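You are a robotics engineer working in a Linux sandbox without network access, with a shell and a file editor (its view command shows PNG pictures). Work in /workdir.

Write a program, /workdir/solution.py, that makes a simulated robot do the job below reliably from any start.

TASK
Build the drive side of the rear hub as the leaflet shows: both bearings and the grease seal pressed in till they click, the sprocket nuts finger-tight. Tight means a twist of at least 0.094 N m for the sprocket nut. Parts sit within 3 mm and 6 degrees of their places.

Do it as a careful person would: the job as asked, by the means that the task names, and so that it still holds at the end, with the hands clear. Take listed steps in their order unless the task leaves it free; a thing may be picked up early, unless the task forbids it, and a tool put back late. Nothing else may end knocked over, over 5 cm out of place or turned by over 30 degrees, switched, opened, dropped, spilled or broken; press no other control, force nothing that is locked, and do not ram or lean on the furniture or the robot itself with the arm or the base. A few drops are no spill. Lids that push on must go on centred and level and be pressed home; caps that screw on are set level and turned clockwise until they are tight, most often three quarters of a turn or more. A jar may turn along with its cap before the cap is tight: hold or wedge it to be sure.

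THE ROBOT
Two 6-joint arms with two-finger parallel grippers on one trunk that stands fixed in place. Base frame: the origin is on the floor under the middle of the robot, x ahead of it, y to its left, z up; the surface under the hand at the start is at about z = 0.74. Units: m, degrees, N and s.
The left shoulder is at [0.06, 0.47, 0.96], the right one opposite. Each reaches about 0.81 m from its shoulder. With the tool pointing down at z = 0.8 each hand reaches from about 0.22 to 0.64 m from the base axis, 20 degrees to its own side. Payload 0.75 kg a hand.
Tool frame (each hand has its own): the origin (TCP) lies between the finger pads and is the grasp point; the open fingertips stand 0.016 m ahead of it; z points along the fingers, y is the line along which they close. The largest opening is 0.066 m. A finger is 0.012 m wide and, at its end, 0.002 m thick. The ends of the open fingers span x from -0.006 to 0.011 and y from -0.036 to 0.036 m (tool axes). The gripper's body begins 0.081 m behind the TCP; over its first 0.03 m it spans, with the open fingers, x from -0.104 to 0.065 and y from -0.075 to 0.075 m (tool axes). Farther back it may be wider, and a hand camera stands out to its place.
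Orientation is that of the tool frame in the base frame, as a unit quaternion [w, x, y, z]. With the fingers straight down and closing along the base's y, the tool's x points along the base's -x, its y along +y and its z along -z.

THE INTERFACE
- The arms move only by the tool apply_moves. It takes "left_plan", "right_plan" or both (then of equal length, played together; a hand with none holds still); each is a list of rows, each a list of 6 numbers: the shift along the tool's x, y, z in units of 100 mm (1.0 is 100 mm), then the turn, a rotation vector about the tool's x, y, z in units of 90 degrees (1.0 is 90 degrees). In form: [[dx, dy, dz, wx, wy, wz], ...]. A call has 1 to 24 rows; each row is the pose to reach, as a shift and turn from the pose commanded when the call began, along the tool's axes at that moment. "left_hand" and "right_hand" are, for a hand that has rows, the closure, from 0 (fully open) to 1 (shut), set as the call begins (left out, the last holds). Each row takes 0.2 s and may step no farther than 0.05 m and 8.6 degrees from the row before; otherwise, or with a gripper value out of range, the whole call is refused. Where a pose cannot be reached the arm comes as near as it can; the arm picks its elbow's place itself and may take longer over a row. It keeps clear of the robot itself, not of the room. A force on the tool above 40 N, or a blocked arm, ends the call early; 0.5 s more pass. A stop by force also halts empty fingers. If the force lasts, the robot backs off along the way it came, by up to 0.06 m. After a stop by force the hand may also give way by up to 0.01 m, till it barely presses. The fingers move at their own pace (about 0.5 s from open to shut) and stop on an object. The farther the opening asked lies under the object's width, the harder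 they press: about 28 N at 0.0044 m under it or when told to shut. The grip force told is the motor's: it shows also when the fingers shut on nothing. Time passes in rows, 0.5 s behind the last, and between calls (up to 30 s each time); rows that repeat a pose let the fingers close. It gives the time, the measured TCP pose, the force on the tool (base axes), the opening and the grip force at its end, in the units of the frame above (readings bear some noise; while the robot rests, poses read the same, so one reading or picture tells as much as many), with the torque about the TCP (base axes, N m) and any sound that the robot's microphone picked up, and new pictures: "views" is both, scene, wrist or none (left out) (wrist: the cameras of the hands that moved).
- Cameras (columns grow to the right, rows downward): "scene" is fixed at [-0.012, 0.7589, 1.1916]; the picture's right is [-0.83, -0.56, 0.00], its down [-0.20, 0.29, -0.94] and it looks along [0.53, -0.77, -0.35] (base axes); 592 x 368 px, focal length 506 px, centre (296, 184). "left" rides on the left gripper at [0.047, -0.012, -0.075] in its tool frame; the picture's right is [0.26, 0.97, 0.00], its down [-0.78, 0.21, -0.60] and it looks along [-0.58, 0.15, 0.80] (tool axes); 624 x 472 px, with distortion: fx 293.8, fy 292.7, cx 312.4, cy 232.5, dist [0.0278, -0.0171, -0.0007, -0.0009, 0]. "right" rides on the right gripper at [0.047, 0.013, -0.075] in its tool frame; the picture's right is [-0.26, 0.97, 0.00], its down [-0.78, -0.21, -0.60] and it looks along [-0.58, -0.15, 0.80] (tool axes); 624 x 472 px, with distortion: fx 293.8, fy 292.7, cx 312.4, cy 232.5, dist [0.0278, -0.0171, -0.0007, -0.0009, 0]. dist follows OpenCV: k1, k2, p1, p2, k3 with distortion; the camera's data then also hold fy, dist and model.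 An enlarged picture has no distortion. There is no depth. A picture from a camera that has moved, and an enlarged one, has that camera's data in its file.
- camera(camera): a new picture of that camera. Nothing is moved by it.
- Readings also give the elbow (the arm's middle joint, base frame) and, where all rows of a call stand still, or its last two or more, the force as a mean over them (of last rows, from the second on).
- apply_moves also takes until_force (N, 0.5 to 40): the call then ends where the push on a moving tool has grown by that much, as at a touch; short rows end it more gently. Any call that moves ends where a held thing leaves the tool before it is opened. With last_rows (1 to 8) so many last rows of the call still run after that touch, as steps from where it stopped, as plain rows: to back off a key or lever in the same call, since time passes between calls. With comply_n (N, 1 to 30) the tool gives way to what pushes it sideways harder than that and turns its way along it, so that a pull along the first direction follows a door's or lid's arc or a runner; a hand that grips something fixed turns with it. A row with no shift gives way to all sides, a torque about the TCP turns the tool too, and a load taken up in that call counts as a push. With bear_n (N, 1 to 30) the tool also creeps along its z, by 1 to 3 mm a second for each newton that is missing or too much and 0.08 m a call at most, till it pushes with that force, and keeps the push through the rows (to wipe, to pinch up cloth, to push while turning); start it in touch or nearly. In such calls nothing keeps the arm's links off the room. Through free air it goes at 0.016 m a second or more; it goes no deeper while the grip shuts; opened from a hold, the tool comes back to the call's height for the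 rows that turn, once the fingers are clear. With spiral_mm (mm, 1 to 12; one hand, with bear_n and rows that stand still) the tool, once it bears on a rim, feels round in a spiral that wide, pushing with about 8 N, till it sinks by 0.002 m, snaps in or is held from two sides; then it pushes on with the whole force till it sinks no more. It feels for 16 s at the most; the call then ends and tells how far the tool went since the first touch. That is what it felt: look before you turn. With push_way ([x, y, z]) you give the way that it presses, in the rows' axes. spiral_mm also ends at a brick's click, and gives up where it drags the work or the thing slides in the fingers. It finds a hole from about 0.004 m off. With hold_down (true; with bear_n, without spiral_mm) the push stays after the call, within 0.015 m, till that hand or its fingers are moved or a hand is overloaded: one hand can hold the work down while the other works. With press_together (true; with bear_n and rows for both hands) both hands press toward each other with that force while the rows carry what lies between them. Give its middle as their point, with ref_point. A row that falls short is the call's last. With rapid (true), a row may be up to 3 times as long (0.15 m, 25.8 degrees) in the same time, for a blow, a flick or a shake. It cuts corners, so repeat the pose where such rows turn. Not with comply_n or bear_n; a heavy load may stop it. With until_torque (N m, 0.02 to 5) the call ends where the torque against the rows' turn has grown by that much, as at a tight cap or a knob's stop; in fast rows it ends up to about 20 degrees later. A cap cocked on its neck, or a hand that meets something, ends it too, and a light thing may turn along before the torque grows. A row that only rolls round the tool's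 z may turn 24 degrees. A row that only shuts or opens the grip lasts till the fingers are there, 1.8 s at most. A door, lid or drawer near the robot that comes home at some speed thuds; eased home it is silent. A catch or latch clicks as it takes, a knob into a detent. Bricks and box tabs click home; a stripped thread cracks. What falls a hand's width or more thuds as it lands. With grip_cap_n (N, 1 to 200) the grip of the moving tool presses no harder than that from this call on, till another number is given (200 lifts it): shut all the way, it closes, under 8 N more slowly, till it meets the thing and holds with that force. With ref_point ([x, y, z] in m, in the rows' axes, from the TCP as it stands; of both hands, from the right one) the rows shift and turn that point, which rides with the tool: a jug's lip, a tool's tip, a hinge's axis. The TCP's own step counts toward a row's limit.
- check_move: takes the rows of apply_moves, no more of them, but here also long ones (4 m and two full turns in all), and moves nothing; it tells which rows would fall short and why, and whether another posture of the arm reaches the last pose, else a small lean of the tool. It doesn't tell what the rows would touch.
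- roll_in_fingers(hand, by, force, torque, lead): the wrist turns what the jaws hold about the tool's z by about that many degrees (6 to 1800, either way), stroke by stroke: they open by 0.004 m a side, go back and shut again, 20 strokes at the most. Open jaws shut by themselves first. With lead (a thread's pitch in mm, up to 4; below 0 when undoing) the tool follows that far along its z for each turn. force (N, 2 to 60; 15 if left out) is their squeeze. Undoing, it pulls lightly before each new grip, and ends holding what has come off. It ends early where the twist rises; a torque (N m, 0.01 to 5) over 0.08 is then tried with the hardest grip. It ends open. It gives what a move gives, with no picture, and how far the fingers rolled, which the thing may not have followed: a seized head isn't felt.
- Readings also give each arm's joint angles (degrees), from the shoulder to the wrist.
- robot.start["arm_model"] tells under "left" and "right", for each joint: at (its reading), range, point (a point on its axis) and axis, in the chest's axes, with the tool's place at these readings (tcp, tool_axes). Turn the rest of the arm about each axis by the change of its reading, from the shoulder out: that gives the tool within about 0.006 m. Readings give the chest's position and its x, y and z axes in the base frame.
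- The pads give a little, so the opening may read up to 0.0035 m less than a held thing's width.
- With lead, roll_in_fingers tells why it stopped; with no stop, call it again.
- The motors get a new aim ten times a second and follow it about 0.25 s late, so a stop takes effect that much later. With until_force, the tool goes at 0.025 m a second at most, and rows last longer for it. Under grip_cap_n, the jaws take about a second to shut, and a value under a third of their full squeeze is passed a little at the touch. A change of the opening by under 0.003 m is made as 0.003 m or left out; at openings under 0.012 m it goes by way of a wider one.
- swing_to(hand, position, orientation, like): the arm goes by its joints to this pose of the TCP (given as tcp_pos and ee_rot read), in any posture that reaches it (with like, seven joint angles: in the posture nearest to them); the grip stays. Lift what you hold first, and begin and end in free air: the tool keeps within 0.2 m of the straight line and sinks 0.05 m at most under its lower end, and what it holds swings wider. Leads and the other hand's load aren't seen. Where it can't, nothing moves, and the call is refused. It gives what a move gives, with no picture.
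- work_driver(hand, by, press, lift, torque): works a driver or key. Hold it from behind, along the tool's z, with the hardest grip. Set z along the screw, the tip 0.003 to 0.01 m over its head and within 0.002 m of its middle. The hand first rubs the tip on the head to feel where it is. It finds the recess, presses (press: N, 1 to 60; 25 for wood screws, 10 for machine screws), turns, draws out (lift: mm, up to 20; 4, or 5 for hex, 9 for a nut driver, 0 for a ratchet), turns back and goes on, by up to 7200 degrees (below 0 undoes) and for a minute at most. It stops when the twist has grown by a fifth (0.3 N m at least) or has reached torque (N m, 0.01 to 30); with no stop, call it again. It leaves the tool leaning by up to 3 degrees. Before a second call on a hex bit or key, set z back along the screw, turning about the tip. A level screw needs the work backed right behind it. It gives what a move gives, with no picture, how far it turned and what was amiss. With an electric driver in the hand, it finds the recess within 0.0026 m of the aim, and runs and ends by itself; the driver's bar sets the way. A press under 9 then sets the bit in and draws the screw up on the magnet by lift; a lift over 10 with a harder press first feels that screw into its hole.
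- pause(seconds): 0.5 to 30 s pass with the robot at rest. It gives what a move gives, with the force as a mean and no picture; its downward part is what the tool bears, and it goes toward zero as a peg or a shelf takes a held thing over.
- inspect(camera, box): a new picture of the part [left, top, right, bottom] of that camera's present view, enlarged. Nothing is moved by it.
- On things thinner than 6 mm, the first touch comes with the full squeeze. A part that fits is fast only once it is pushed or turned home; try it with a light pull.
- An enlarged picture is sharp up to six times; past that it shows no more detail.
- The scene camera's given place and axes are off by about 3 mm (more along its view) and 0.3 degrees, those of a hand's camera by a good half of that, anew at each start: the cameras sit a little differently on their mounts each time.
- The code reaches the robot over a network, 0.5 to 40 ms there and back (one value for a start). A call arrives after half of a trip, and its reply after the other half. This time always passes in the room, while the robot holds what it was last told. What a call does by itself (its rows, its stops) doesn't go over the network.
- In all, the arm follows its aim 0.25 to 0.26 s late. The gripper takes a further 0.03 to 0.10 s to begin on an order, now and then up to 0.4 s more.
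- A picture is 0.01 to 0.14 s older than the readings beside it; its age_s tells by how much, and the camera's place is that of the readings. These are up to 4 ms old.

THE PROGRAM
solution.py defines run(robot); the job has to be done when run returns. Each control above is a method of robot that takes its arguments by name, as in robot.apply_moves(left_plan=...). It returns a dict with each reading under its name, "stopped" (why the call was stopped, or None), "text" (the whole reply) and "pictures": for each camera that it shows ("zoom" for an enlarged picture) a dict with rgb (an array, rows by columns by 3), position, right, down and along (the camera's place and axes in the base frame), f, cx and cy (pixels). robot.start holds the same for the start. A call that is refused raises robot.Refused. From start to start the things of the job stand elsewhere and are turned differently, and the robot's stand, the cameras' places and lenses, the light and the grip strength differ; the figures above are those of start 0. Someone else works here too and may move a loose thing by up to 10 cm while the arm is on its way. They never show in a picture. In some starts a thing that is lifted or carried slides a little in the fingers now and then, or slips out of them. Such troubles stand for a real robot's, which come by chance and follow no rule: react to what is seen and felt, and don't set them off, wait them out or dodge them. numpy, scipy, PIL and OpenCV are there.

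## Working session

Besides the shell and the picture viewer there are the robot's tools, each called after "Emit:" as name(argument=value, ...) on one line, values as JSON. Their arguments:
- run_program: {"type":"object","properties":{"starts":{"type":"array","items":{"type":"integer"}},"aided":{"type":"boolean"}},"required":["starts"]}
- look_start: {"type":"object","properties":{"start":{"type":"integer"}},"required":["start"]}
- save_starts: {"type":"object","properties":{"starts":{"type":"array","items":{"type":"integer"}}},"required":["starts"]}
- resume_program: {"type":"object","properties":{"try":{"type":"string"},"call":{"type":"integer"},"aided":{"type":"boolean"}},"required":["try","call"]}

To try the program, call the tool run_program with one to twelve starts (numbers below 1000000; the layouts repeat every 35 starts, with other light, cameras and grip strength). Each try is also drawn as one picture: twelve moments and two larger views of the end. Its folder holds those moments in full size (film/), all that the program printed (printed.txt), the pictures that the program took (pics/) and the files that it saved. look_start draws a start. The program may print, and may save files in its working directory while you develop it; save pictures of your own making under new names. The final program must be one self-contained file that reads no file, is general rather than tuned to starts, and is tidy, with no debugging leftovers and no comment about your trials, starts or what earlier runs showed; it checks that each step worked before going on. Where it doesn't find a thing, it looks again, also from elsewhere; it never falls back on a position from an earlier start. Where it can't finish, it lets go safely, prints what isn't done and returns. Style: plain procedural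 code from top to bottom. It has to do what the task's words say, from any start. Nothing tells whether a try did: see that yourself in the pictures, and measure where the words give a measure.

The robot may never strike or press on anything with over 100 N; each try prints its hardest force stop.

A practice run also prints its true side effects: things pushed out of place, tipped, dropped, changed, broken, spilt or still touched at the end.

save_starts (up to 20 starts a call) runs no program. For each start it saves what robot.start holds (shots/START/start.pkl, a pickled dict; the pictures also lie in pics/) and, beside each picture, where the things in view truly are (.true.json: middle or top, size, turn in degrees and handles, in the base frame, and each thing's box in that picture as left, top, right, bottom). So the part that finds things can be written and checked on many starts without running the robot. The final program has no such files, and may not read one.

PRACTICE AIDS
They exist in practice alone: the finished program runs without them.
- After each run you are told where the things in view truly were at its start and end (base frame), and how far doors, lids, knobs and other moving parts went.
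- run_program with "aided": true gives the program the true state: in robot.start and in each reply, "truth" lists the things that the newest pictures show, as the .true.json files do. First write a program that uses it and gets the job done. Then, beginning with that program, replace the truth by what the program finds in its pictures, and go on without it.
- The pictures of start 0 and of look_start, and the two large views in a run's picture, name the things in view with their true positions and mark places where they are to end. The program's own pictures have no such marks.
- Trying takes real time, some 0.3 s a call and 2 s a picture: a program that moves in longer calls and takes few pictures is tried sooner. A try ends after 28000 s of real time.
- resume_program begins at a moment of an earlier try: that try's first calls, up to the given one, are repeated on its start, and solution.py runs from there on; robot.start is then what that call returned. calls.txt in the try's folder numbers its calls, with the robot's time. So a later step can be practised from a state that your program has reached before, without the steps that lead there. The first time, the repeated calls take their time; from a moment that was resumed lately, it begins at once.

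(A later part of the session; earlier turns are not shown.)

```bash
cd /workdir; cat src/60_motion.py src/70_looking.py
```

```text
# ---------------------------------------------------------------- moving a soft arm

WIDEST = 66 * MM
STIFFNESS = np.array([0.75, 4.6, 3.96, 0.18, 0.65, 0.18]) / DEG
LEAST_STEP = np.array([0.1, 0.25, 0.3, 0.35, 0.27, 0.2]) * DEG
cell = SimpleNamespace()


def command(name, **arguments):
    reply = getattr(cell.robot, name)(**arguments)
    take_readings(reply)
    return reply


def take_readings(reply):
    for arm in cell.arms:
        arm.joints, arm.read_mount = read_joints(arm, reply), None
        arm.gap = reply[arm.hand + "_finger_gap"]
        arm.wrench = np.r_[reply[arm.hand + "_wrist_force"], reply[arm.hand + "_wrist_torque"]]
    cell.clicks += any(line.startswith("heard") and ("snap" in line or "click" in line)
                       for line in reply["text"].splitlines())


def tool_of(arm, joints=None):
    """Where the tool truly is at these readings of the joints."""
    return tool_at(arm.true, arm.joints if joints is None else joints)


def dead_band(arm, joints):
    """Middle and half width of the band in which each joint rests off its aim, from its sag and its friction."""
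    elbow, wrist, tool, _ = links_of(arm.told, joints)
    load = -0.9 * sum(jacobian(arm.told, joints, point)[2] * (np.arange(6) < count) for point, count in (
        ((arm.told.shoulder + elbow) / 2, 2), ((elbow + wrist) / 2, 3), (wrist + 0.08 * tool[:3, 2], 6)))
    middle = np.array([0, 1.55, 0.9, 9.8, 1.3, 0]) * load * DEG
    if arm.held:
        weight = KINDS[arm.held.kind].mass * 9.81
        middle -= weight * jacobian(arm.told, joints, (tool @ arm.grasp)[:3, 3])[2] / STIFFNESS
    return middle + arm.bias, np.array([0.16, 0.2 + 0.75 * abs(load[1]), 0.36, 0.17, 0.19, 0.15]) * DEG


def spaced(arm, corners, pace):
    """Joint angles along a path, about `pace` apart at the tool; the first corner is left out."""
    path = []
    for start, end in zip(corners, corners[1:]):
        tools = tool_at(arm.told, start + np.linspace(0, 1, 9)[:, None] * (end - start))
        steps = np.array([step_between(a, b) for a, b in zip(tools, tools[1:])]) * 8
        count = math.ceil(max(np.linalg.norm(steps[:, :3], axis=1).max() / pace, 1e-3,
                              np.linalg.norm(steps[:, 3:], axis=1).max() / (7.8 * DEG)))
        path += [start + (end - start) * (k + 1) / count for k in range(count)]
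    return path


def play(arm, aims, **options):
    """Send joint aims as rows. The rows are rounded as the robot rounds them, which keeps its aim known."""
    aims = spaced(arm, [joints_for(arm.told, arm.aim)] + list(aims), 46 * MM)
    for part in np.array_split(aims, math.ceil(len(aims) / 24)):
        rows = []
        for step in inverse(arm.aim) @ tool_at(arm.told, part):
            twist = np.round(turn_vector(step[:3, :3]) / (90 * DEG), 3)
            rotation = turn(twist * 90 * DEG)
            shift = np.round((step[:3, 3] + arm.told.lengths[2] * (rotation[:, 2] - step[:3, 2])) * 10, 3)
            rows.append(shift.tolist() + twist.tolist())
        reply = command("apply_moves", views="none", **{arm.hand + "_plan": rows}, **options)
        arm.aim = arm.aim @ pose_of(shift / 10, rotation)
        if reply["stopped"]:
            arm.bias, arm.astray = np.zeros(6), True
            arm.aim = tool_at(arm.told, arm.joints - dead_band(arm, arm.joints)[0])
            return False
    return True


def follow(arm, path, free=True, load=0.0, **options):
    """Take the joints along a path of readings, leading each through its dead band and by the give that a load
    (joint torques) causes. In free air, learn where the bands lie."""
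    aims, previous = [], arm.joints
    lead = joints_for(arm.told, arm.aim) - arm.joints + dead_band(arm, arm.joints)[0]
    for joints in path:
        middle, half = dead_band(arm, joints)
        way = (joints - previous) / (0.03 * DEG)
        lead = np.clip(lead, -half, half)
        lead = lead + np.minimum(np.abs(way), 1) * (np.sign(way) * half - lead)
        aims.append(joints - middle + lead + load / STIFFNESS)
        before, previous = previous, joints
    done = play(arm, aims, **options)
    if done and free:
        middle, half = dead_band(arm, arm.joints)
        lag, moved = arm.joints - joints_for(arm.told, arm.aim) - middle, arm.joints - before
        slid = (np.abs(moved) > 0.4 * LEAST_STEP) & ((len(path) == 1) | (moved * way > 0) & (np.abs(way) > 1))
        arm.bias = arm.bias + 0.45 * (lag - np.where(slid, -np.sign(moved) * half, np.clip(lag, -half, half)))
    return done


def miss_of(arm, goal, point):
    tool = tool_of(arm)
    return np.r_[carry(goal, point) - carry(tool, point), turn_vector(goal[:3, :3] @ tool[:3, :3].T)]


def correction(arm, goal, point):
    """Joint steps that mend a small miss. A joint sticks and then jumps, so as few as will do are used."""
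    weights = 1 / np.r_[0.4 * MM, 0.4 * MM, 0.8 * MM, [0.6 * DEG] * 3]
    slopes = jacobian(arm.true, arm.joints, carry(tool_of(arm), point)) * weights[:, None]
    miss, choices = miss_of(arm, goal, point) * weights, []
    for used in itertools.product((0, 1), repeat=6):
        chosen = slopes * used
        step = np.linalg.solve(chosen.T @ chosen + np.eye(6) / (2 * DEG) ** 2, chosen.T @ miss)
        step = np.sign(step) * np.maximum(np.abs(step), 0.8 * LEAST_STEP) * used
        choices.append((((miss - slopes @ step) ** 2).sum() + ((0.35 * chosen * LEAST_STEP) ** 2).sum(), step))
    return min(choices, key=lambda choice: choice[0])[1]


def settle(arm, goal, point=(0, 0, 0.012), aside=0.7 * MM, along=1.2 * MM, tries=8):
    """Close in on a pose until a point of the tool is within `aside` across and `along` in height."""
    for attempt in range(tries + 1):
        miss, slack = miss_of(arm, goal, point), 1 + 0.06 * attempt
        if np.hypot(*miss[:2]) < aside * slack and abs(miss[2]) < along * slack and np.linalg.norm(miss[3:]) < 1.5 * DEG:
            return True
        joints = np.clip(arm.joints + correction(arm, goal, point), LOW_JOINTS - 3 * DEG, HIGH_JOINTS + 3 * DEG)
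        if attempt == tries or not follow(arm, [joints]):
            return False


def within_reach(arm, tool):
    """Joint readings for a pose, drawn in toward the shoulder if the arm is too short."""
    upper, lower, hand = arm.true.lengths
    reach = tool[:3, 3] - hand * tool[:3, 2] - arm.true.shoulder
    longest = upper ** 2 + lower ** 2 + 2 * upper * lower * math.cos(LOW_JOINTS[2] + arm.true.offsets[2])
    excess = max(0.0, math.hypot(*reach[:2]) - math.sqrt(longest - reach[2] ** 2))
    return np.clip(joints_for(arm.true, shifted(tool, -excess * heading(bearing_of(reach)))), LOW_JOINTS, HIGH_JOINTS)


def slide(arm, goal, pace=20 * MM, free=True, **options):
    """Move the tool in a straight line."""
    start = tool_of(arm)
    step = step_between(start, goal)
    count = math.ceil(max(np.linalg.norm(step[:3]) / pace, np.linalg.norm(step[3:]) / (7 * DEG), 1e-3))
    path = [within_reach(arm, nudged(start, step * (k + 1) / count)) for k in range(count)]
    return follow(arm, path, free, **options)


def grip(arm, gap, force=200):
    options = {arm.hand + "_plan": [[0] * 6], arm.hand + "_hand": float(np.clip(1 - gap / WIDEST, 0, 1))}
    command("apply_moves", views="none", grip_cap_n=force, **options)


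def room_for(arm, joints, balls, bodies, enough=12 * MM, floor=True):
    """The clearance of the forearm and of balls that ride on the tool, for an array of joint readings."""
    elbow, wrist, tools, _ = links_of(arm.true, joints)
    forearm = wrist[:, None] + np.array([0.15, 0.3, 0.45, 0.6])[:, None] * (elbow - wrist)[:, None]
    clouds = np.concatenate([balls[..., :3] @ np.swapaxes(tools[:, :3, :3], 1, 2) + tools[:, None, :3, 3], forearm], 1)
    radii = np.r_[balls.reshape((-1,) + balls.shape[-2:])[0, :, 3], [38 * MM] * 4]
    room = clearance(clouds, radii, bodies, enough)
    return np.minimum(room, (clouds[..., 2] - radii - floor_under(clouds, 1 * MM)).min(1)) if floor else room


def moving_balls(arm):
    balls = hand_cloud(arm.gap)
    if arm.held:
        points = carry(arm.grasp, KINDS[arm.held.kind].skin)
        balls = np.vstack([balls, np.c_[points, np.zeros(len(points))]])
    return balls


def raised(arm, joints, balls, level):
    tool = tool_of(arm, joints)
    rise = level - (carry(tool, balls[:, :3])[:, 2] - balls[:, 3]).min()
    return within_reach(arm, shifted(tool, UP * rise)) if rise > 0 else joints


def travel(arm, goal, **options):
    """Take the arm to these joint readings over everything in between."""
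    arm.parked = False
    balls, bodies = moving_balls(arm), obstacles(arm.held)
    needed = min(20 * MM, room_for(arm, np.array([arm.joints, goal]), balls, bodies, 20 * MM).min()) - 1 * MM
    straight = [arm.joints] + spaced(arm, [arm.joints, goal], 40 * MM)
    for level in TABLE + np.array([0, 50, 80, 120, 150, 180, 210, 240]) * MM:
        corners = [arm.joints] + [raised(arm, joints, balls, level) for joints in straight] + [goal]
        corners = [joints for k, joints in enumerate(corners) if k == 0 or np.any(joints != corners[k - 1])]
        path = np.array(spaced(arm, corners, 15 * MM) + [goal])
        away = np.minimum(*(np.linalg.norm((tool_of(arm, path) - tool_of(arm, end))[:, :3, 3], axis=1)
                            for end in (arm.joints, goal)))
        if np.all(room_for(arm, path, balls, bodies, 20 * MM) > np.minimum(needed + 0.2 * away, 19 * MM)):
            break
    arm.bias = arm.bias * (arm.astray or np.abs(goal - arm.joints).max() < 20 * DEG)
    return follow(arm, spaced(arm, corners, 42 * MM) + [goal], **options)


def park(arm):
    """Fold the arm away on its own side; a swing there also makes its aim known again."""
    joints = np.array([-8 * np.sign(arm.told.shoulder[1]), -8, 95, 0, 85, np.clip(arm.joints[5] / DEG, -150, 150)]) * DEG
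    travel(arm, joints)
    arm.parked = True
    if arm.astray:
        tool = tool_at(arm.told, joints)
        position, (x, y, z, w) = np.round(tool[:3, 3], 3), np.round(Rotation.from_matrix(tool[:3, :3]).as_quat(), 3)
        command("swing_to", hand=arm.hand, position=position.tolist(), orientation=[float(v) for v in (w, x, y, z)])
        arm.aim = pose_of(position, Rotation.from_quat([x, y, z, w]).as_matrix())
        arm.bias, arm.astray = np.zeros(6), False


def take_turn(arm):
    for other in cell.arms:
        if other is not arm and not other.parked:
            park(other)


# ---------------------------------------------------------------- looking, and learning the arms' errors from the hub

def look(arm, centre=None, radius=0.0):
    """A picture from the hand's camera, enlarged on a ball if one is given; its pose is corrected. The places
    that later pictures give, against that of the first since a reading, show how the arm has crept."""
    optics, share = arm.optics, 1.0
    if centre is not None:
        optics.pose = tool_of(arm) @ arm.mount
        rim = pixels_of(optics, centre + radius * np.vstack([optics.pose[:3, :2].T, -optics.pose[:3, :2].T]))
        share = np.clip((np.ptp(rim, axis=0) / optics.size).max(), 1 / 6, 1)
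    if share > 0.9:
        view = view_of(cell.robot.camera(camera=arm.hand)["pictures"][arm.hand])
    else:
        half = optics.size / 2 * share
        middle = np.clip((rim.min(0) + rim.max(0)) / 2, half, optics.size - half)
        box = [round(v) for v in np.r_[middle - half, middle + half]]
        view = view_of(cell.robot.inspect(camera=arm.hand, box=box)["pictures"]["zoom"])
    if arm.read_mount is None:
        arm.read_mount = inverse(tool_at(arm.told, arm.joints)) @ view.pose
    arm.joints = joints_for(arm.told, view.pose @ inverse(arm.read_mount))
    view.arm, view.gap, view.joints = arm, arm.gap, arm.joints
    place_view(view)
    mask_fingers(view, view.tool, arm.gap)
    return view


def place_view(view):
    view.tool = tool_of(view.arm, view.joints)
    view.pose = view.tool @ view.arm.mount


def viewpoints(arm, target, distances, spot=-16 * DEG):
    """Joint readings that show a point in the part of the picture that the fingers leave free, the angle of
    each line of sight from the vertical, and its length."""
    azimuth, slant, roll, distance = (grid.ravel() for grid in np.meshgrid(
        np.arange(0, 360, 20) * DEG, np.arange(0, 61, 10) * DEG, np.arange(0, 360, 20) * DEG, distances))
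    sight = spin(2, azimuth) @ spin(1, math.pi - slant) @ spin(2, roll)
    cameras = np.tile(np.eye(4), (len(sight), 1, 1))
    cameras[:, :3, :3] = sight @ turn([spot, 0, 0])
    cameras[:, :3, 3] = target - sight[:, :, 2] * distance[:, None]
    tools = cameras @ inverse(arm.mount)
    joints = joints_for(arm.true, tools)
    good = (joint_margin(joints) > 3 * DEG) & (tools[:, 2, 2] < -0.5)
    return joints[good], slant[good], distance[good]


def effort(arm, joints):
    """About how long the way to these joint readings is, in metres at the tool."""
    return np.abs((joints - arm.joints) * [0.6, 0.6, 0.4, 0.33, 0.33, 0.33]).max(-1)


def first_clear(arm, joints, cost, needed):
    """The cheapest of these joint readings at which the hand is clear of everything, or None."""
    order = np.argsort(cost)
    for batch in np.array_split(order, len(order) // 40 + 1):
        if len(batch):
            clear = room_for(arm, joints[batch], moving_balls(arm), obstacles(arm.held), needed) >= needed
            if clear.any():
                return joints[batch[clear.argmax()]]
    return None


def look_down_on(arm, target, distance, slant=0.0):
    """Bring the camera over a point. Tells whether a place for it was found."""
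    take_turn(arm)
    joints, slants, distances = viewpoints(arm, target, distance * np.array([1, 1.15, 1.3, 1.5]))
    goal = first_clear(arm, joints, 3 * np.abs(slants - slant) + 6 * distances + 0.6 * effort(arm, joints), 60 * MM)
    return goal is not None and travel(arm, goal)


def wobble_at(view, point):
    """The covariance, about a point, of what the readings leave unknown of a camera's pose."""
    away = lever(point - view.tool[:3, 3] + view.arm.true.lengths[2] * view.tool[:3, 2])
    return away @ np.linalg.inv(firmness(0.4 * MM, 0.12 * DEG)) @ away.T


def take_sighting(view, found):
    """Note where a view showed the hub and its tray, and work out anew the errors of that arm and its camera."""
    arm, chain = view.arm, view.arm.true
    firm = np.linalg.inv(4 * np.linalg.inv(found.firm + firmness(0.1, 1.0)) + wobble_at(view, found.pose[:3, 3]))
    arm.sightings.append((view.joints, inverse(view.pose) @ found.pose, firm))
    spread = np.r_[[0.3] * 3, np.array([0.3, 0.3, 20, 1e-3, 1, 1, 3, 2, 4]) * DEG, [1.8 * MM] * 3, [0.2 * DEG] * 3]
    for _ in range(3):
        normal = np.diag(1 / spread ** 2)
        pull = -normal @ np.r_[0, 0, 0, turn_vector(turn_onto(UP, chain.axes[:, 2]))[:2], 0, chain.offsets,
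                               step_between(arm.told_mount, arm.mount)]
        for joints, seen, firm in arm.sightings:
            tool = tool_of(arm, joints)
            camera = tool @ arm.mount
            hub = camera @ seen
            slopes = np.hstack([lever(hub[:3, 3] - chain.shoulder), jacobian(chain, joints, hub[:3, 3]),
                                lever(hub[:3, 3] - camera[:3, 3]) @ np.kron(np.eye(2), tool[:3, :3])])
            miss = step_between(ORIGIN, hub)
            weight = firm / max(1.0, miss @ firm @ miss / 25) ** 0.5
            normal += slopes.T @ weight @ slopes
            pull -= slopes.T @ weight @ miss
        step = np.linalg.solve(normal, pull)
        chain.shoulder, chain.axes = chain.shoulder + step[:3], turn(step[3:6]) @ chain.axes
        chain.offsets, arm.mount = chain.offsets + step[6:12], nudged(arm.mount, step[12:])
    place_view(view)


def search_hub(view):
    """The best fit of the hub anywhere on the table in a picture."""
    best, where = -1.0, ORIGIN
    steps = np.arange(-48, 49, 6) * MM
    shifts = np.stack(np.meshgrid(steps, steps, [0]), -1).reshape(-1, 3)
    for x, y in itertools.product(np.arange(-0.2, 0.21, 0.1), np.arange(-0.4, 0.41, 0.1)):
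        pose = pose_of((x, y, 0))
        points, tangents = outline(view, HUB, pose, most=200)
        if len(points) > 60:
            normals = drawn(view, points, tangents, pose)[1]
            scores = agreement(view, pixels_of(view, carry(pose, points) + shifts[:, None]), normals, 2).mean(1)
            if scores.max() * min(1, len(points) / 200) > best:
                best, where = scores.max() * min(1, len(points) / 200), shifted(pose, shifts[scores.argmax()])
    return fit([view], HUB, where, firmness(0.02, 4 * DEG), search=10, reaches=(9, 7, 5, 3, 3))


def find_hub(arm):
    """Look over the table from several places until the hub shows."""
    for x, y in ((0, 0), (0, -0.18), (0, 0.18), (0.1, 0), (-0.1, -0.08)):
        if look_down_on(arm, np.array([x, y, 0]), 0.4):
            view = look(arm)
            found = search_hub(view)
            if found.share > 0.55 and found.count > 200:
                for other in cell.arms:
                    if other is not arm and not other.sightings:
                        other.true.shoulder = other.true.shoulder - found.pose[:3, 3] * [1, 1, 0]
                take_sighting(view, found)
                return True
    return False


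def calibrate(arm):
    """See the hub from postures that differ as much as they can."""
    top = UP * 60 * MM
    joints, slant, distance = viewpoints(arm, top, [0.22, 0.27, 0.33, 0.4])
    scale, visited, doubt = np.array([3, 3, 1.5, 1, 1.5, 0.5]), [arm.joints], 12 * MM
    for _ in range(7):
        novelty = np.min([np.linalg.norm((joints - seen) * scale, axis=1) for seen in visited], 0)
        goal = first_clear(arm, joints, 8 * distance + 0.7 * effort(arm, joints) - np.minimum(novelty, 2), 45 * MM)
        if goal is None:
            break
        visited.append(goal)
        travel(arm, goal)
        view = look(arm, top, 85 * MM + doubt)
        found = fit([view], HUB, ORIGIN, firmness(doubt, doubt * 5), search=view.focal[0] * doubt * 10,
                    reaches=(12, 7, 4, 3))
        if found.share > 0.5 and found.count > 150:
            take_sighting(view, found)
            doubt = max(4 * MM, 0.7 * doubt)
    return len(arm.sightings) >= 4


def set_up(robot):
    cell.robot, cell.clicks = robot, 0
    cell.hub = SimpleNamespace(kind="hub", pose=ORIGIN, placed=True)
    cell.things = [cell.hub]
    cell.arms = [new_arm(robot.start, hand) for hand in HANDS]
    take_readings(robot.start)
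    for arm in cell.arms:
        arm.true.shoulder = arm.told.shoulder - [0.53, 0.05, 0.74 - TABLE]
        arm.aim, arm.astray, arm.parked = tool_at(arm.told, arm.joints), True, False
        arm.bias, arm.held, arm.sightings = np.zeros(6), None, []
        arm.optics = view_of(robot.start["pictures"][arm.hand])
        arm.mount = arm.told_mount = inverse(arm.aim) @ arm.optics.pose
```

```bash
cd /workdir; cat src/75_planning.py src/90_job.py
```

```text
# ---------------------------------------------------------------- choosing an arm, a grip and places to regrip

TIP = np.array([2.5, 0, 16]) * MM
TOES = TIP + np.array([[-6, 0, 0], [6, 0, 0]]) * MM
SLACK = 8 * MM
REGRIP = 5.0


def pinches(width, toes, bites=(6,), middle=(0, 0), across=90, tilts=range(-60, 61, 3), cost=0.0, frame=ORIGIN):
    """Grips as (tool pose in the part's frame, width, cost). The jaws close along the bearing `across`, their
    lowest corner is at a height in `toes`, and their tips reach `bites` past the middle; the first of each is best."""
    grips = []
    for tilt, roll, toe, bite in itertools.product(tilts, (0, 180), toes, bites):
        axes = spin(2, (across - 90) * DEG) @ spin(1, (180 - tilt) * DEG) @ spin(2, roll * DEG)
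        anchor = TIP - UP * bite * MM
        place = np.r_[np.array(middle) * MM, toe * MM - ((TOES - anchor) @ axes[2]).min()]
        grips.append((frame @ pose_of(place - axes @ anchor, axes), width * MM,
                      cost + 0.5 * toes.index(toe) + 0.5 * bites.index(bite)))
    return grips


def upside_down(kind):
    return pose_of(UP * KINDS[kind].height, np.diag([-1.0, 1, -1]))


def grips_for(kind):
    level, steep = range(0, 61, 3), range(0, 91, 3)
    if kind == "tube":
        return pinches(19.5, (32, 17), (6, 3.5), tilts=steep)
    if kind in ("hub bearing", "carrier bearing", "seal"):
        return pinches(2 * KINDS[kind].radius / MM, (2.2, 4.5), tilts=level)
    if kind == "collar":
        return pinches(24, (9.5, 3), (6, 3.5), tilts=steep)
    if kind == "O-ring":
        return pinches(53, (-1,), (4,), tilts=level)
    if kind == "sleeve":
        return (pinches(16.6, (4.2,), (6, 3), tilts=steep)
                + pinches(23, (-3.5,), (3,), tilts=steep, cost=1, frame=upside_down(kind)))
    if kind == "nut":
        return (pinches(13, (2.6,), (5, 2.5), tilts=steep)
                + pinches(16.3, (-4.5,), (4, 2.5), tilts=steep, cost=1, frame=upside_down(kind)))
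    if kind == "carrier":
        return sum((pinches(53.8, (24,), (7,), across=across, tilts=level) for across in range(0, 90, 10)), [])
    if kind == "sprocket":
        return sum((pinches(44.5, (1.5,), (3.5,), 50 * heading(k * 360 / 34 * DEG)[:2], k * 360 / 34)
                    for k in range(17)), [])
    return sum((pinches(27.5, (11, 3), middle=(0.2, side * 8), across=0) for side in (-1, 1)), [])


def prepare_grips():
    for name in set(KINDS) - {"hub", "driver"}:
        kind = KINDS[name]
        kind.grips, kind.widths, kind.costs = map(np.array, zip(*grips_for(name)))
        count = kind.folds or 24
        turns = [pose_of(rotation=spin(2, k * 2 * math.pi / count)) for k in range(count)]
        kind.turns = np.array(turns + [upside_down(name) @ each for each in turns if kind.flips])


def posture_cost(arm, tools, widths):
    """How awkward each tool pose is for an arm; infinite if out of reach or down on the table."""
    cost = np.full(tools.shape[:-2], np.inf)
    fair = tools[..., 2, 2] < -0.4
    tools, widths = tools[fair], np.broadcast_to(widths, fair.shape)[fair]
    joints = joints_for(arm.true, tools)
    toes = np.vstack([TOES, TOES]) + np.multiply.outer(widths / 2 + SLACK / 2 + 2 * MM, np.outer([1, 1, -1, -1], [0, 1, 0]))
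    toes = toes @ np.swapaxes(tools[:, :3, :3], 1, 2) + tools[:, None, :3, 3]
    body = (tools[:, 2, :3] @ BODY_BALLS[:, :3].T + tools[:, 2, 3:] - BODY_BALLS[:, 3]).min(1)
    margin = joint_margin(joints)
    good = (margin > 4 * DEG) & (body > TABLE + 2 * MM) & ((toes[..., 2] - floor_under(toes, 1 * MM)).min(1) > 0.8 * MM)
    sight = tools[:, 2, :3] @ unit(TIP - arm.mount[:3, 3])
    awkward = (1.5 * (1 - tools[:, 2, 2] ** 2) + 1.5 * (1 - sight ** 2) + 4 * tools[:, 2, 1] ** 2
               + np.maximum(0, 1 - margin / (14 * DEG)) + 3 * np.maximum(0, 1 - (joints[:, 2] - 16 * DEG) / (36 * DEG)) ** 2)
    cost[fair] = np.where(good, awkward, np.inf)
    return cost


def site_of(thing, pose, drop=0.0):
    """A pose in which a part can rest, with the cost of each arm, turn of the part and grip there. It may be let
    go up to `drop` above it."""
    kind = KINDS[thing.kind]
    tools = pose @ kind.turns[:, None] @ kind.grips
    cost = np.stack([posture_cost(arm, tools, kind.widths) for arm in cell.arms])
    return SimpleNamespace(pose=pose, drop=drop, cost=cost, checked=np.isinf(cost), rise=np.zeros(cost.shape, np.float32))


def way_up(tool):
    """The way in which open jaws leave a part: as near to upward as their faces allow."""
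    return unit(UP - tool[..., :3, 1] * tool[..., 2:3, 1])


def check_site(thing, site, side, turns, grips):
    """Find out how low the open hand can go there, and raise the costs by how tight it is."""
    kind, arm = KINDS[thing.kind], cell.arms[side]
    tools, balls = site.pose @ kind.turns[turns] @ kind.grips[grips], hand_cloud(kind.widths[grips] + SLACK)
    roomy = balls + np.multiply.outer(np.minimum(0.12 * (TIP[2] - balls[..., 2]), 10 * MM), [0, 0, 0, 1])
    others = obstacles(thing)

    def room(which, rise, cloud, bodies, floor=True):
        moved = tools[which].copy()
        moved[:, :3, 3] += (UP if site.drop else way_up(moved)) * np.reshape(rise, (-1, 1))
        joints = joints_for(arm.true, moved)
        return np.where(joint_margin(joints) > 2 * DEG, room_for(arm, joints, cloud[which], bodies, 3 * MM, floor), -1)

    rise = np.full(len(tools), np.inf)
    left = np.flatnonzero(room(slice(None), 0, balls, [(kind.solids, site.pose)]) > 0.8 * MM)
    for height in np.arange(0, site.drop + 0.1 * MM, 2 * MM):
        if len(left):
            clear = room(left, height, balls, others) > 1.2 * MM
            rise[left[clear]], left = height, left[~clear]
    extra, fair = rise * 100, np.flatnonzero(np.isfinite(rise))
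    for height in (9 * MM, 20 * MM, 35 * MM, 55 * MM):
        if len(fair):
            clear = room(fair, rise[fair] + height, balls, others) > 1.2 * MM
            extra[fair[~clear]], fair = np.inf, fair[clear]
    if len(fair):
        extra[fair] += 0.3 * np.maximum(0, 3 - room(fair, rise[fair], roomy, others, floor=False) / MM)
    site.cost[side, turns, grips] += extra
    site.rise[side, turns, grips], site.checked[side, turns, grips] = rise, True


def cheapest_way(thing, start, goals, relays):
    """The moves (arm's side, grip, site from, site to) that bring a part to one of its goals, and their cost."""
    kind, sites = KINDS[thing.kind], [start] + relays + goals
    least = np.array([site.cost.min(1) for site in sites]) + kind.costs / 2
    while True:
        to_go = [np.where(np.arange(len(sites)) > len(relays), 0.0, np.inf)]
        for _ in range(4 if relays else 1):
            onward = (least + to_go[-1][:, None, None]).min(0)
            to_go.append(np.minimum(to_go[-1], (least + onward).min((1, 2)) + REGRIP))
        if np.isinf(to_go[-1][0]):
            return [], np.inf
        moves, here, sure = [], 0, True
        for rest in to_go[-2::-1]:
            if here <= len(relays):
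                totals = least[here] + least + rest[:, None, None]
                there, side, grip = np.unravel_index(totals.argmin(), totals.shape)
                moves.append((side, grip, sites[here], sites[there]))
                for end, other in ((here, there), (there, here)):
                    site = sites[end]
                    hope = np.where(site.checked[side], np.inf, site.cost[side] + least[other, side] + kind.costs / 2)
                    if np.isfinite(hope[site.cost[side, :, grip].argmin(), grip]):
                        best = np.argsort(hope, axis=None)[:min(40, np.isfinite(hope).sum())]
                        check_site(thing, site, side, *np.unravel_index(best, hope.shape))
                        least[end], sure = site.cost.min(1) + kind.costs / 2, False
                here = there
        if sure:
            return moves, to_go[-1][0]


def rested(kind, rotation, spot):
    """The pose of a part that is turned so and touches the tray or the table with its middle over a spot."""
    pose = pose_of(np.r_[spot[:2], 0], rotation) @ pose_of(-UP * kind.height / 2)
    points = carry(pose, kind.skin)
    return shifted(pose, -UP * (points[:, 2] - floor_under(points)).min())


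def free_spots(thing, count):
    """Places on the tray with room for a part, far from each other and best near to both arms."""
    kind = KINDS[thing.kind]
    (x0, y0), (x1, y1) = SLAB[0].corners.min(0) + kind.reach + 8 * MM, SLAB[0].corners.max(0) - kind.reach - 8 * MM
    spots = np.stack(np.meshgrid(np.arange(x0, x1, 10 * MM), np.arange(y0, y1, 10 * MM), [0.0]), -1).reshape(-1, 3)
    column = np.array([3, 12, 21, 50])[:, None] * MM * UP
    room = np.full(len(spots), 0.1)
    for solids, pose in obstacles(thing):
        for solid in solids:
            near = np.linalg.norm(spots - carry(pose, solid.points).mean(0), axis=1) < 0.25
            points = carry(inverse(pose), (spots[near, None] + column).reshape(-1, 3))
            room[near] = np.minimum(room[near], distance_to(solid, points).reshape(-1, len(column)).min(1))
    room -= kind.radius
    farthest = np.max([np.linalg.norm(spots - arm.true.shoulder, axis=1) for arm in cell.arms], 0)
    worth, chosen = np.where(room > 5 * MM, 3 * np.minimum(room, 30 * MM) - farthest, -np.inf), []
    while len(chosen) < count and np.isfinite(worth.max()):
        chosen.append(spots[worth.argmax()])
        worth[np.linalg.norm(spots - chosen[-1], axis=1) < 45 * MM] = -np.inf
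    return chosen


def relays_for(thing):
    kind = KINDS[thing.kind]
    yaws = np.arange(0, 360 / kind.folds, 20) * DEG if kind.folds else [0.0]
    return [site_of(thing, rested(kind, spin(2, yaw), spot)) for spot in free_spots(thing, 10) for yaw in yaws]


# ---------------------------------------------------------------- the job, as the leaflet shows it

def seat_of(kind, base, height, over, entry, drop, twist=7.0, proud=1.8, press=None):
    """Heights are in mm over the tray: of the part's foot at its place, of what it passes over on its way there, and
    of the entry at which it starts to fit closely. It is let go up to `drop` above its place."""
    return SimpleNamespace(kind=kind, base=base, height=height * MM, over=over * MM, entry=entry * MM, drop=drop * MM,
                           twist=twist * DEG, proud=proud * MM, press=press)


CARRIER_HEIGHT = 68.8
SEATS = ([seat_of("tube", "hub", 26.5, 129, 129, 36),
          seat_of("hub bearing", "hub", 74, 129, 129, 14, proud=3, press=27 * MM)]
         + [seat_of("rubber", "hub", 61, 84, 84, 16, twist=2)] * 4
         + [seat_of("O-ring", "hub", 80, 129, 86, 7, twist=0),
            seat_of("sleeve", "hub", 86, 129, 129, 4),
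            seat_of("carrier", "hub", CARRIER_HEIGHT, 129, 81, 2, twist=2),
            seat_of("carrier bearing", "carrier", 88.5, 129, 107.5, 21, proud=3, press=24 * MM),
            seat_of("seal", "carrier", 100.5, 129, 107.5, 9, proud=3, press=32 * MM),
            seat_of("collar", "hub", 100.5, 129, 129, 8),
            seat_of("sprocket", "carrier", 90.4, 129, 108.8, 20, twist=1.5)])


def base_of(seat):
    return next(thing for thing in cell.things if thing.kind == seat.base and thing.placed)


def places_for(seat):
    """The free places for a part, in the frame of its base."""
    base = base_of(seat)
    height = seat.height - (CARRIER_HEIGHT * MM if seat.base == "carrier" else 0.0)
    radius = {"rubber": 44 * MM, "nut": 50 * MM}.get(seat.kind, 0.0)
    count = 4 if radius else 2 if seat.kind == "sprocket" else 1
    places = [pose_of(radius * heading(k * 90 * DEG) + UP * height, spin(2, k * 90 * DEG)) for k in range(count)]
    taken = [thing.pose[:2, 3] for thing in cell.things if thing.placed and thing.kind == seat.kind]
    return [place for place in places if all(np.hypot(*((base.pose @ place)[:2, 3] - at)) > 15 * MM for at in taken)]


def goals_for(thing, seat):
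    """The sites at which a part may be let go. A rubber may go in outer side up, which brings its pocket in reach."""
    base, kind, goals = base_of(seat), KINDS[thing.kind], []
    for place in places_for(seat):
        for roll, rise in ((0, 0), (8, 15), (15, 19), (22, 23), (29, 28), (35, 31)) if seat.kind == "rubber" else ((0, 0),):
            edge = np.array([14 * MM, 0, 0])
            pose = base.pose @ place @ pose_of(edge + UP * rise * MM, spin(1, -roll * DEG)) @ pose_of(-edge)
            site = site_of(thing, pose, 6 * MM if roll else seat.drop)
            site.cost += roll / 8
            site.place = place
            goals.append(site)
    return goals


def way_for(thing, seat):
    """The moves that bring a part to its seat, by way of the tray if they must, and their cost."""
    start, goals = site_of(thing, thing.pose), goals_for(thing, seat)
    moves, cost = cheapest_way(thing, start, goals, [])
    return (moves, cost) if cost < REGRIP + 5 else cheapest_way(thing, start, goals, relays_for(thing))


def move_part(thing, seat, move):
    """Make a move with a part. Returns the arm and the place if that brought it to its seat."""
    kind, base = KINDS[thing.kind], base_of(seat)
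    side, number, here, there = move
    arm, before, after = cell.arms[side], here.cost[side, :, number].argmin(), there.cost[side, :, number].argmin()
    goal = there.pose @ kind.turns[after]
    print('==', thing.kind, arm.hand, np.round(goal[:3, 3] / MM), 'cost', round(here.cost[side, before, number], 1), round(there.cost[side, after, number], 1), 'tilt', round(angle_between((goal @ kind.grips[number])[:3, 2], -UP) / DEG), 'roll', round(angle_between(there.pose[:3, 2], UP) / DEG), 'rise', round(there.rise[side, after, number] / MM))
    thing.pose = thing.pose @ kind.turns[before]
    assert pick_up(arm, thing, number)
    if not hasattr(there, "place"):
        assert put_on_tray(arm, goal)
        return None
    assert set_down(arm, base, inverse(base.pose) @ goal, seat, there.rise[side, after, number])
    return arm, there.place


def press_home(thing, base, place, seat):
    for _ in range(3):
        clicks, top = cell.clicks, middle_of(thing.kind, thing.pose) + UP * KINDS[thing.kind].height / 2
        level = (base.pose @ place)[2, 3] + KINDS[thing.kind].height
        arm = press(thing, base, [np.r_[(base.pose @ place)[:2, 3], top[2]]], level, seat.press, range(8, 29, 4))
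        if arm is None or not push_level(arm, thing, base, place, seat):
            return False
        if cell.clicks > clicks:
            return True
    return False


def fit_part(seat):
    loose = [thing for thing in cell.things if thing.kind == seat.kind and not thing.placed]
    while True:
        (moves, _), thing = min(((way_for(each, seat), each) for each in loose), key=lambda choice: choice[0][1])
        done, loose = move_part(thing, seat, moves[0]), [thing]
        if done:
            break
    arm, place = done
    base = base_of(seat)
    thing.placed = push_level(arm, thing, base, place, seat) and (not seat.press or press_home(thing, base, place, seat))
    if thing.placed and seat.kind != "carrier":
        thing.pose = base.pose @ place
    return thing.placed
```

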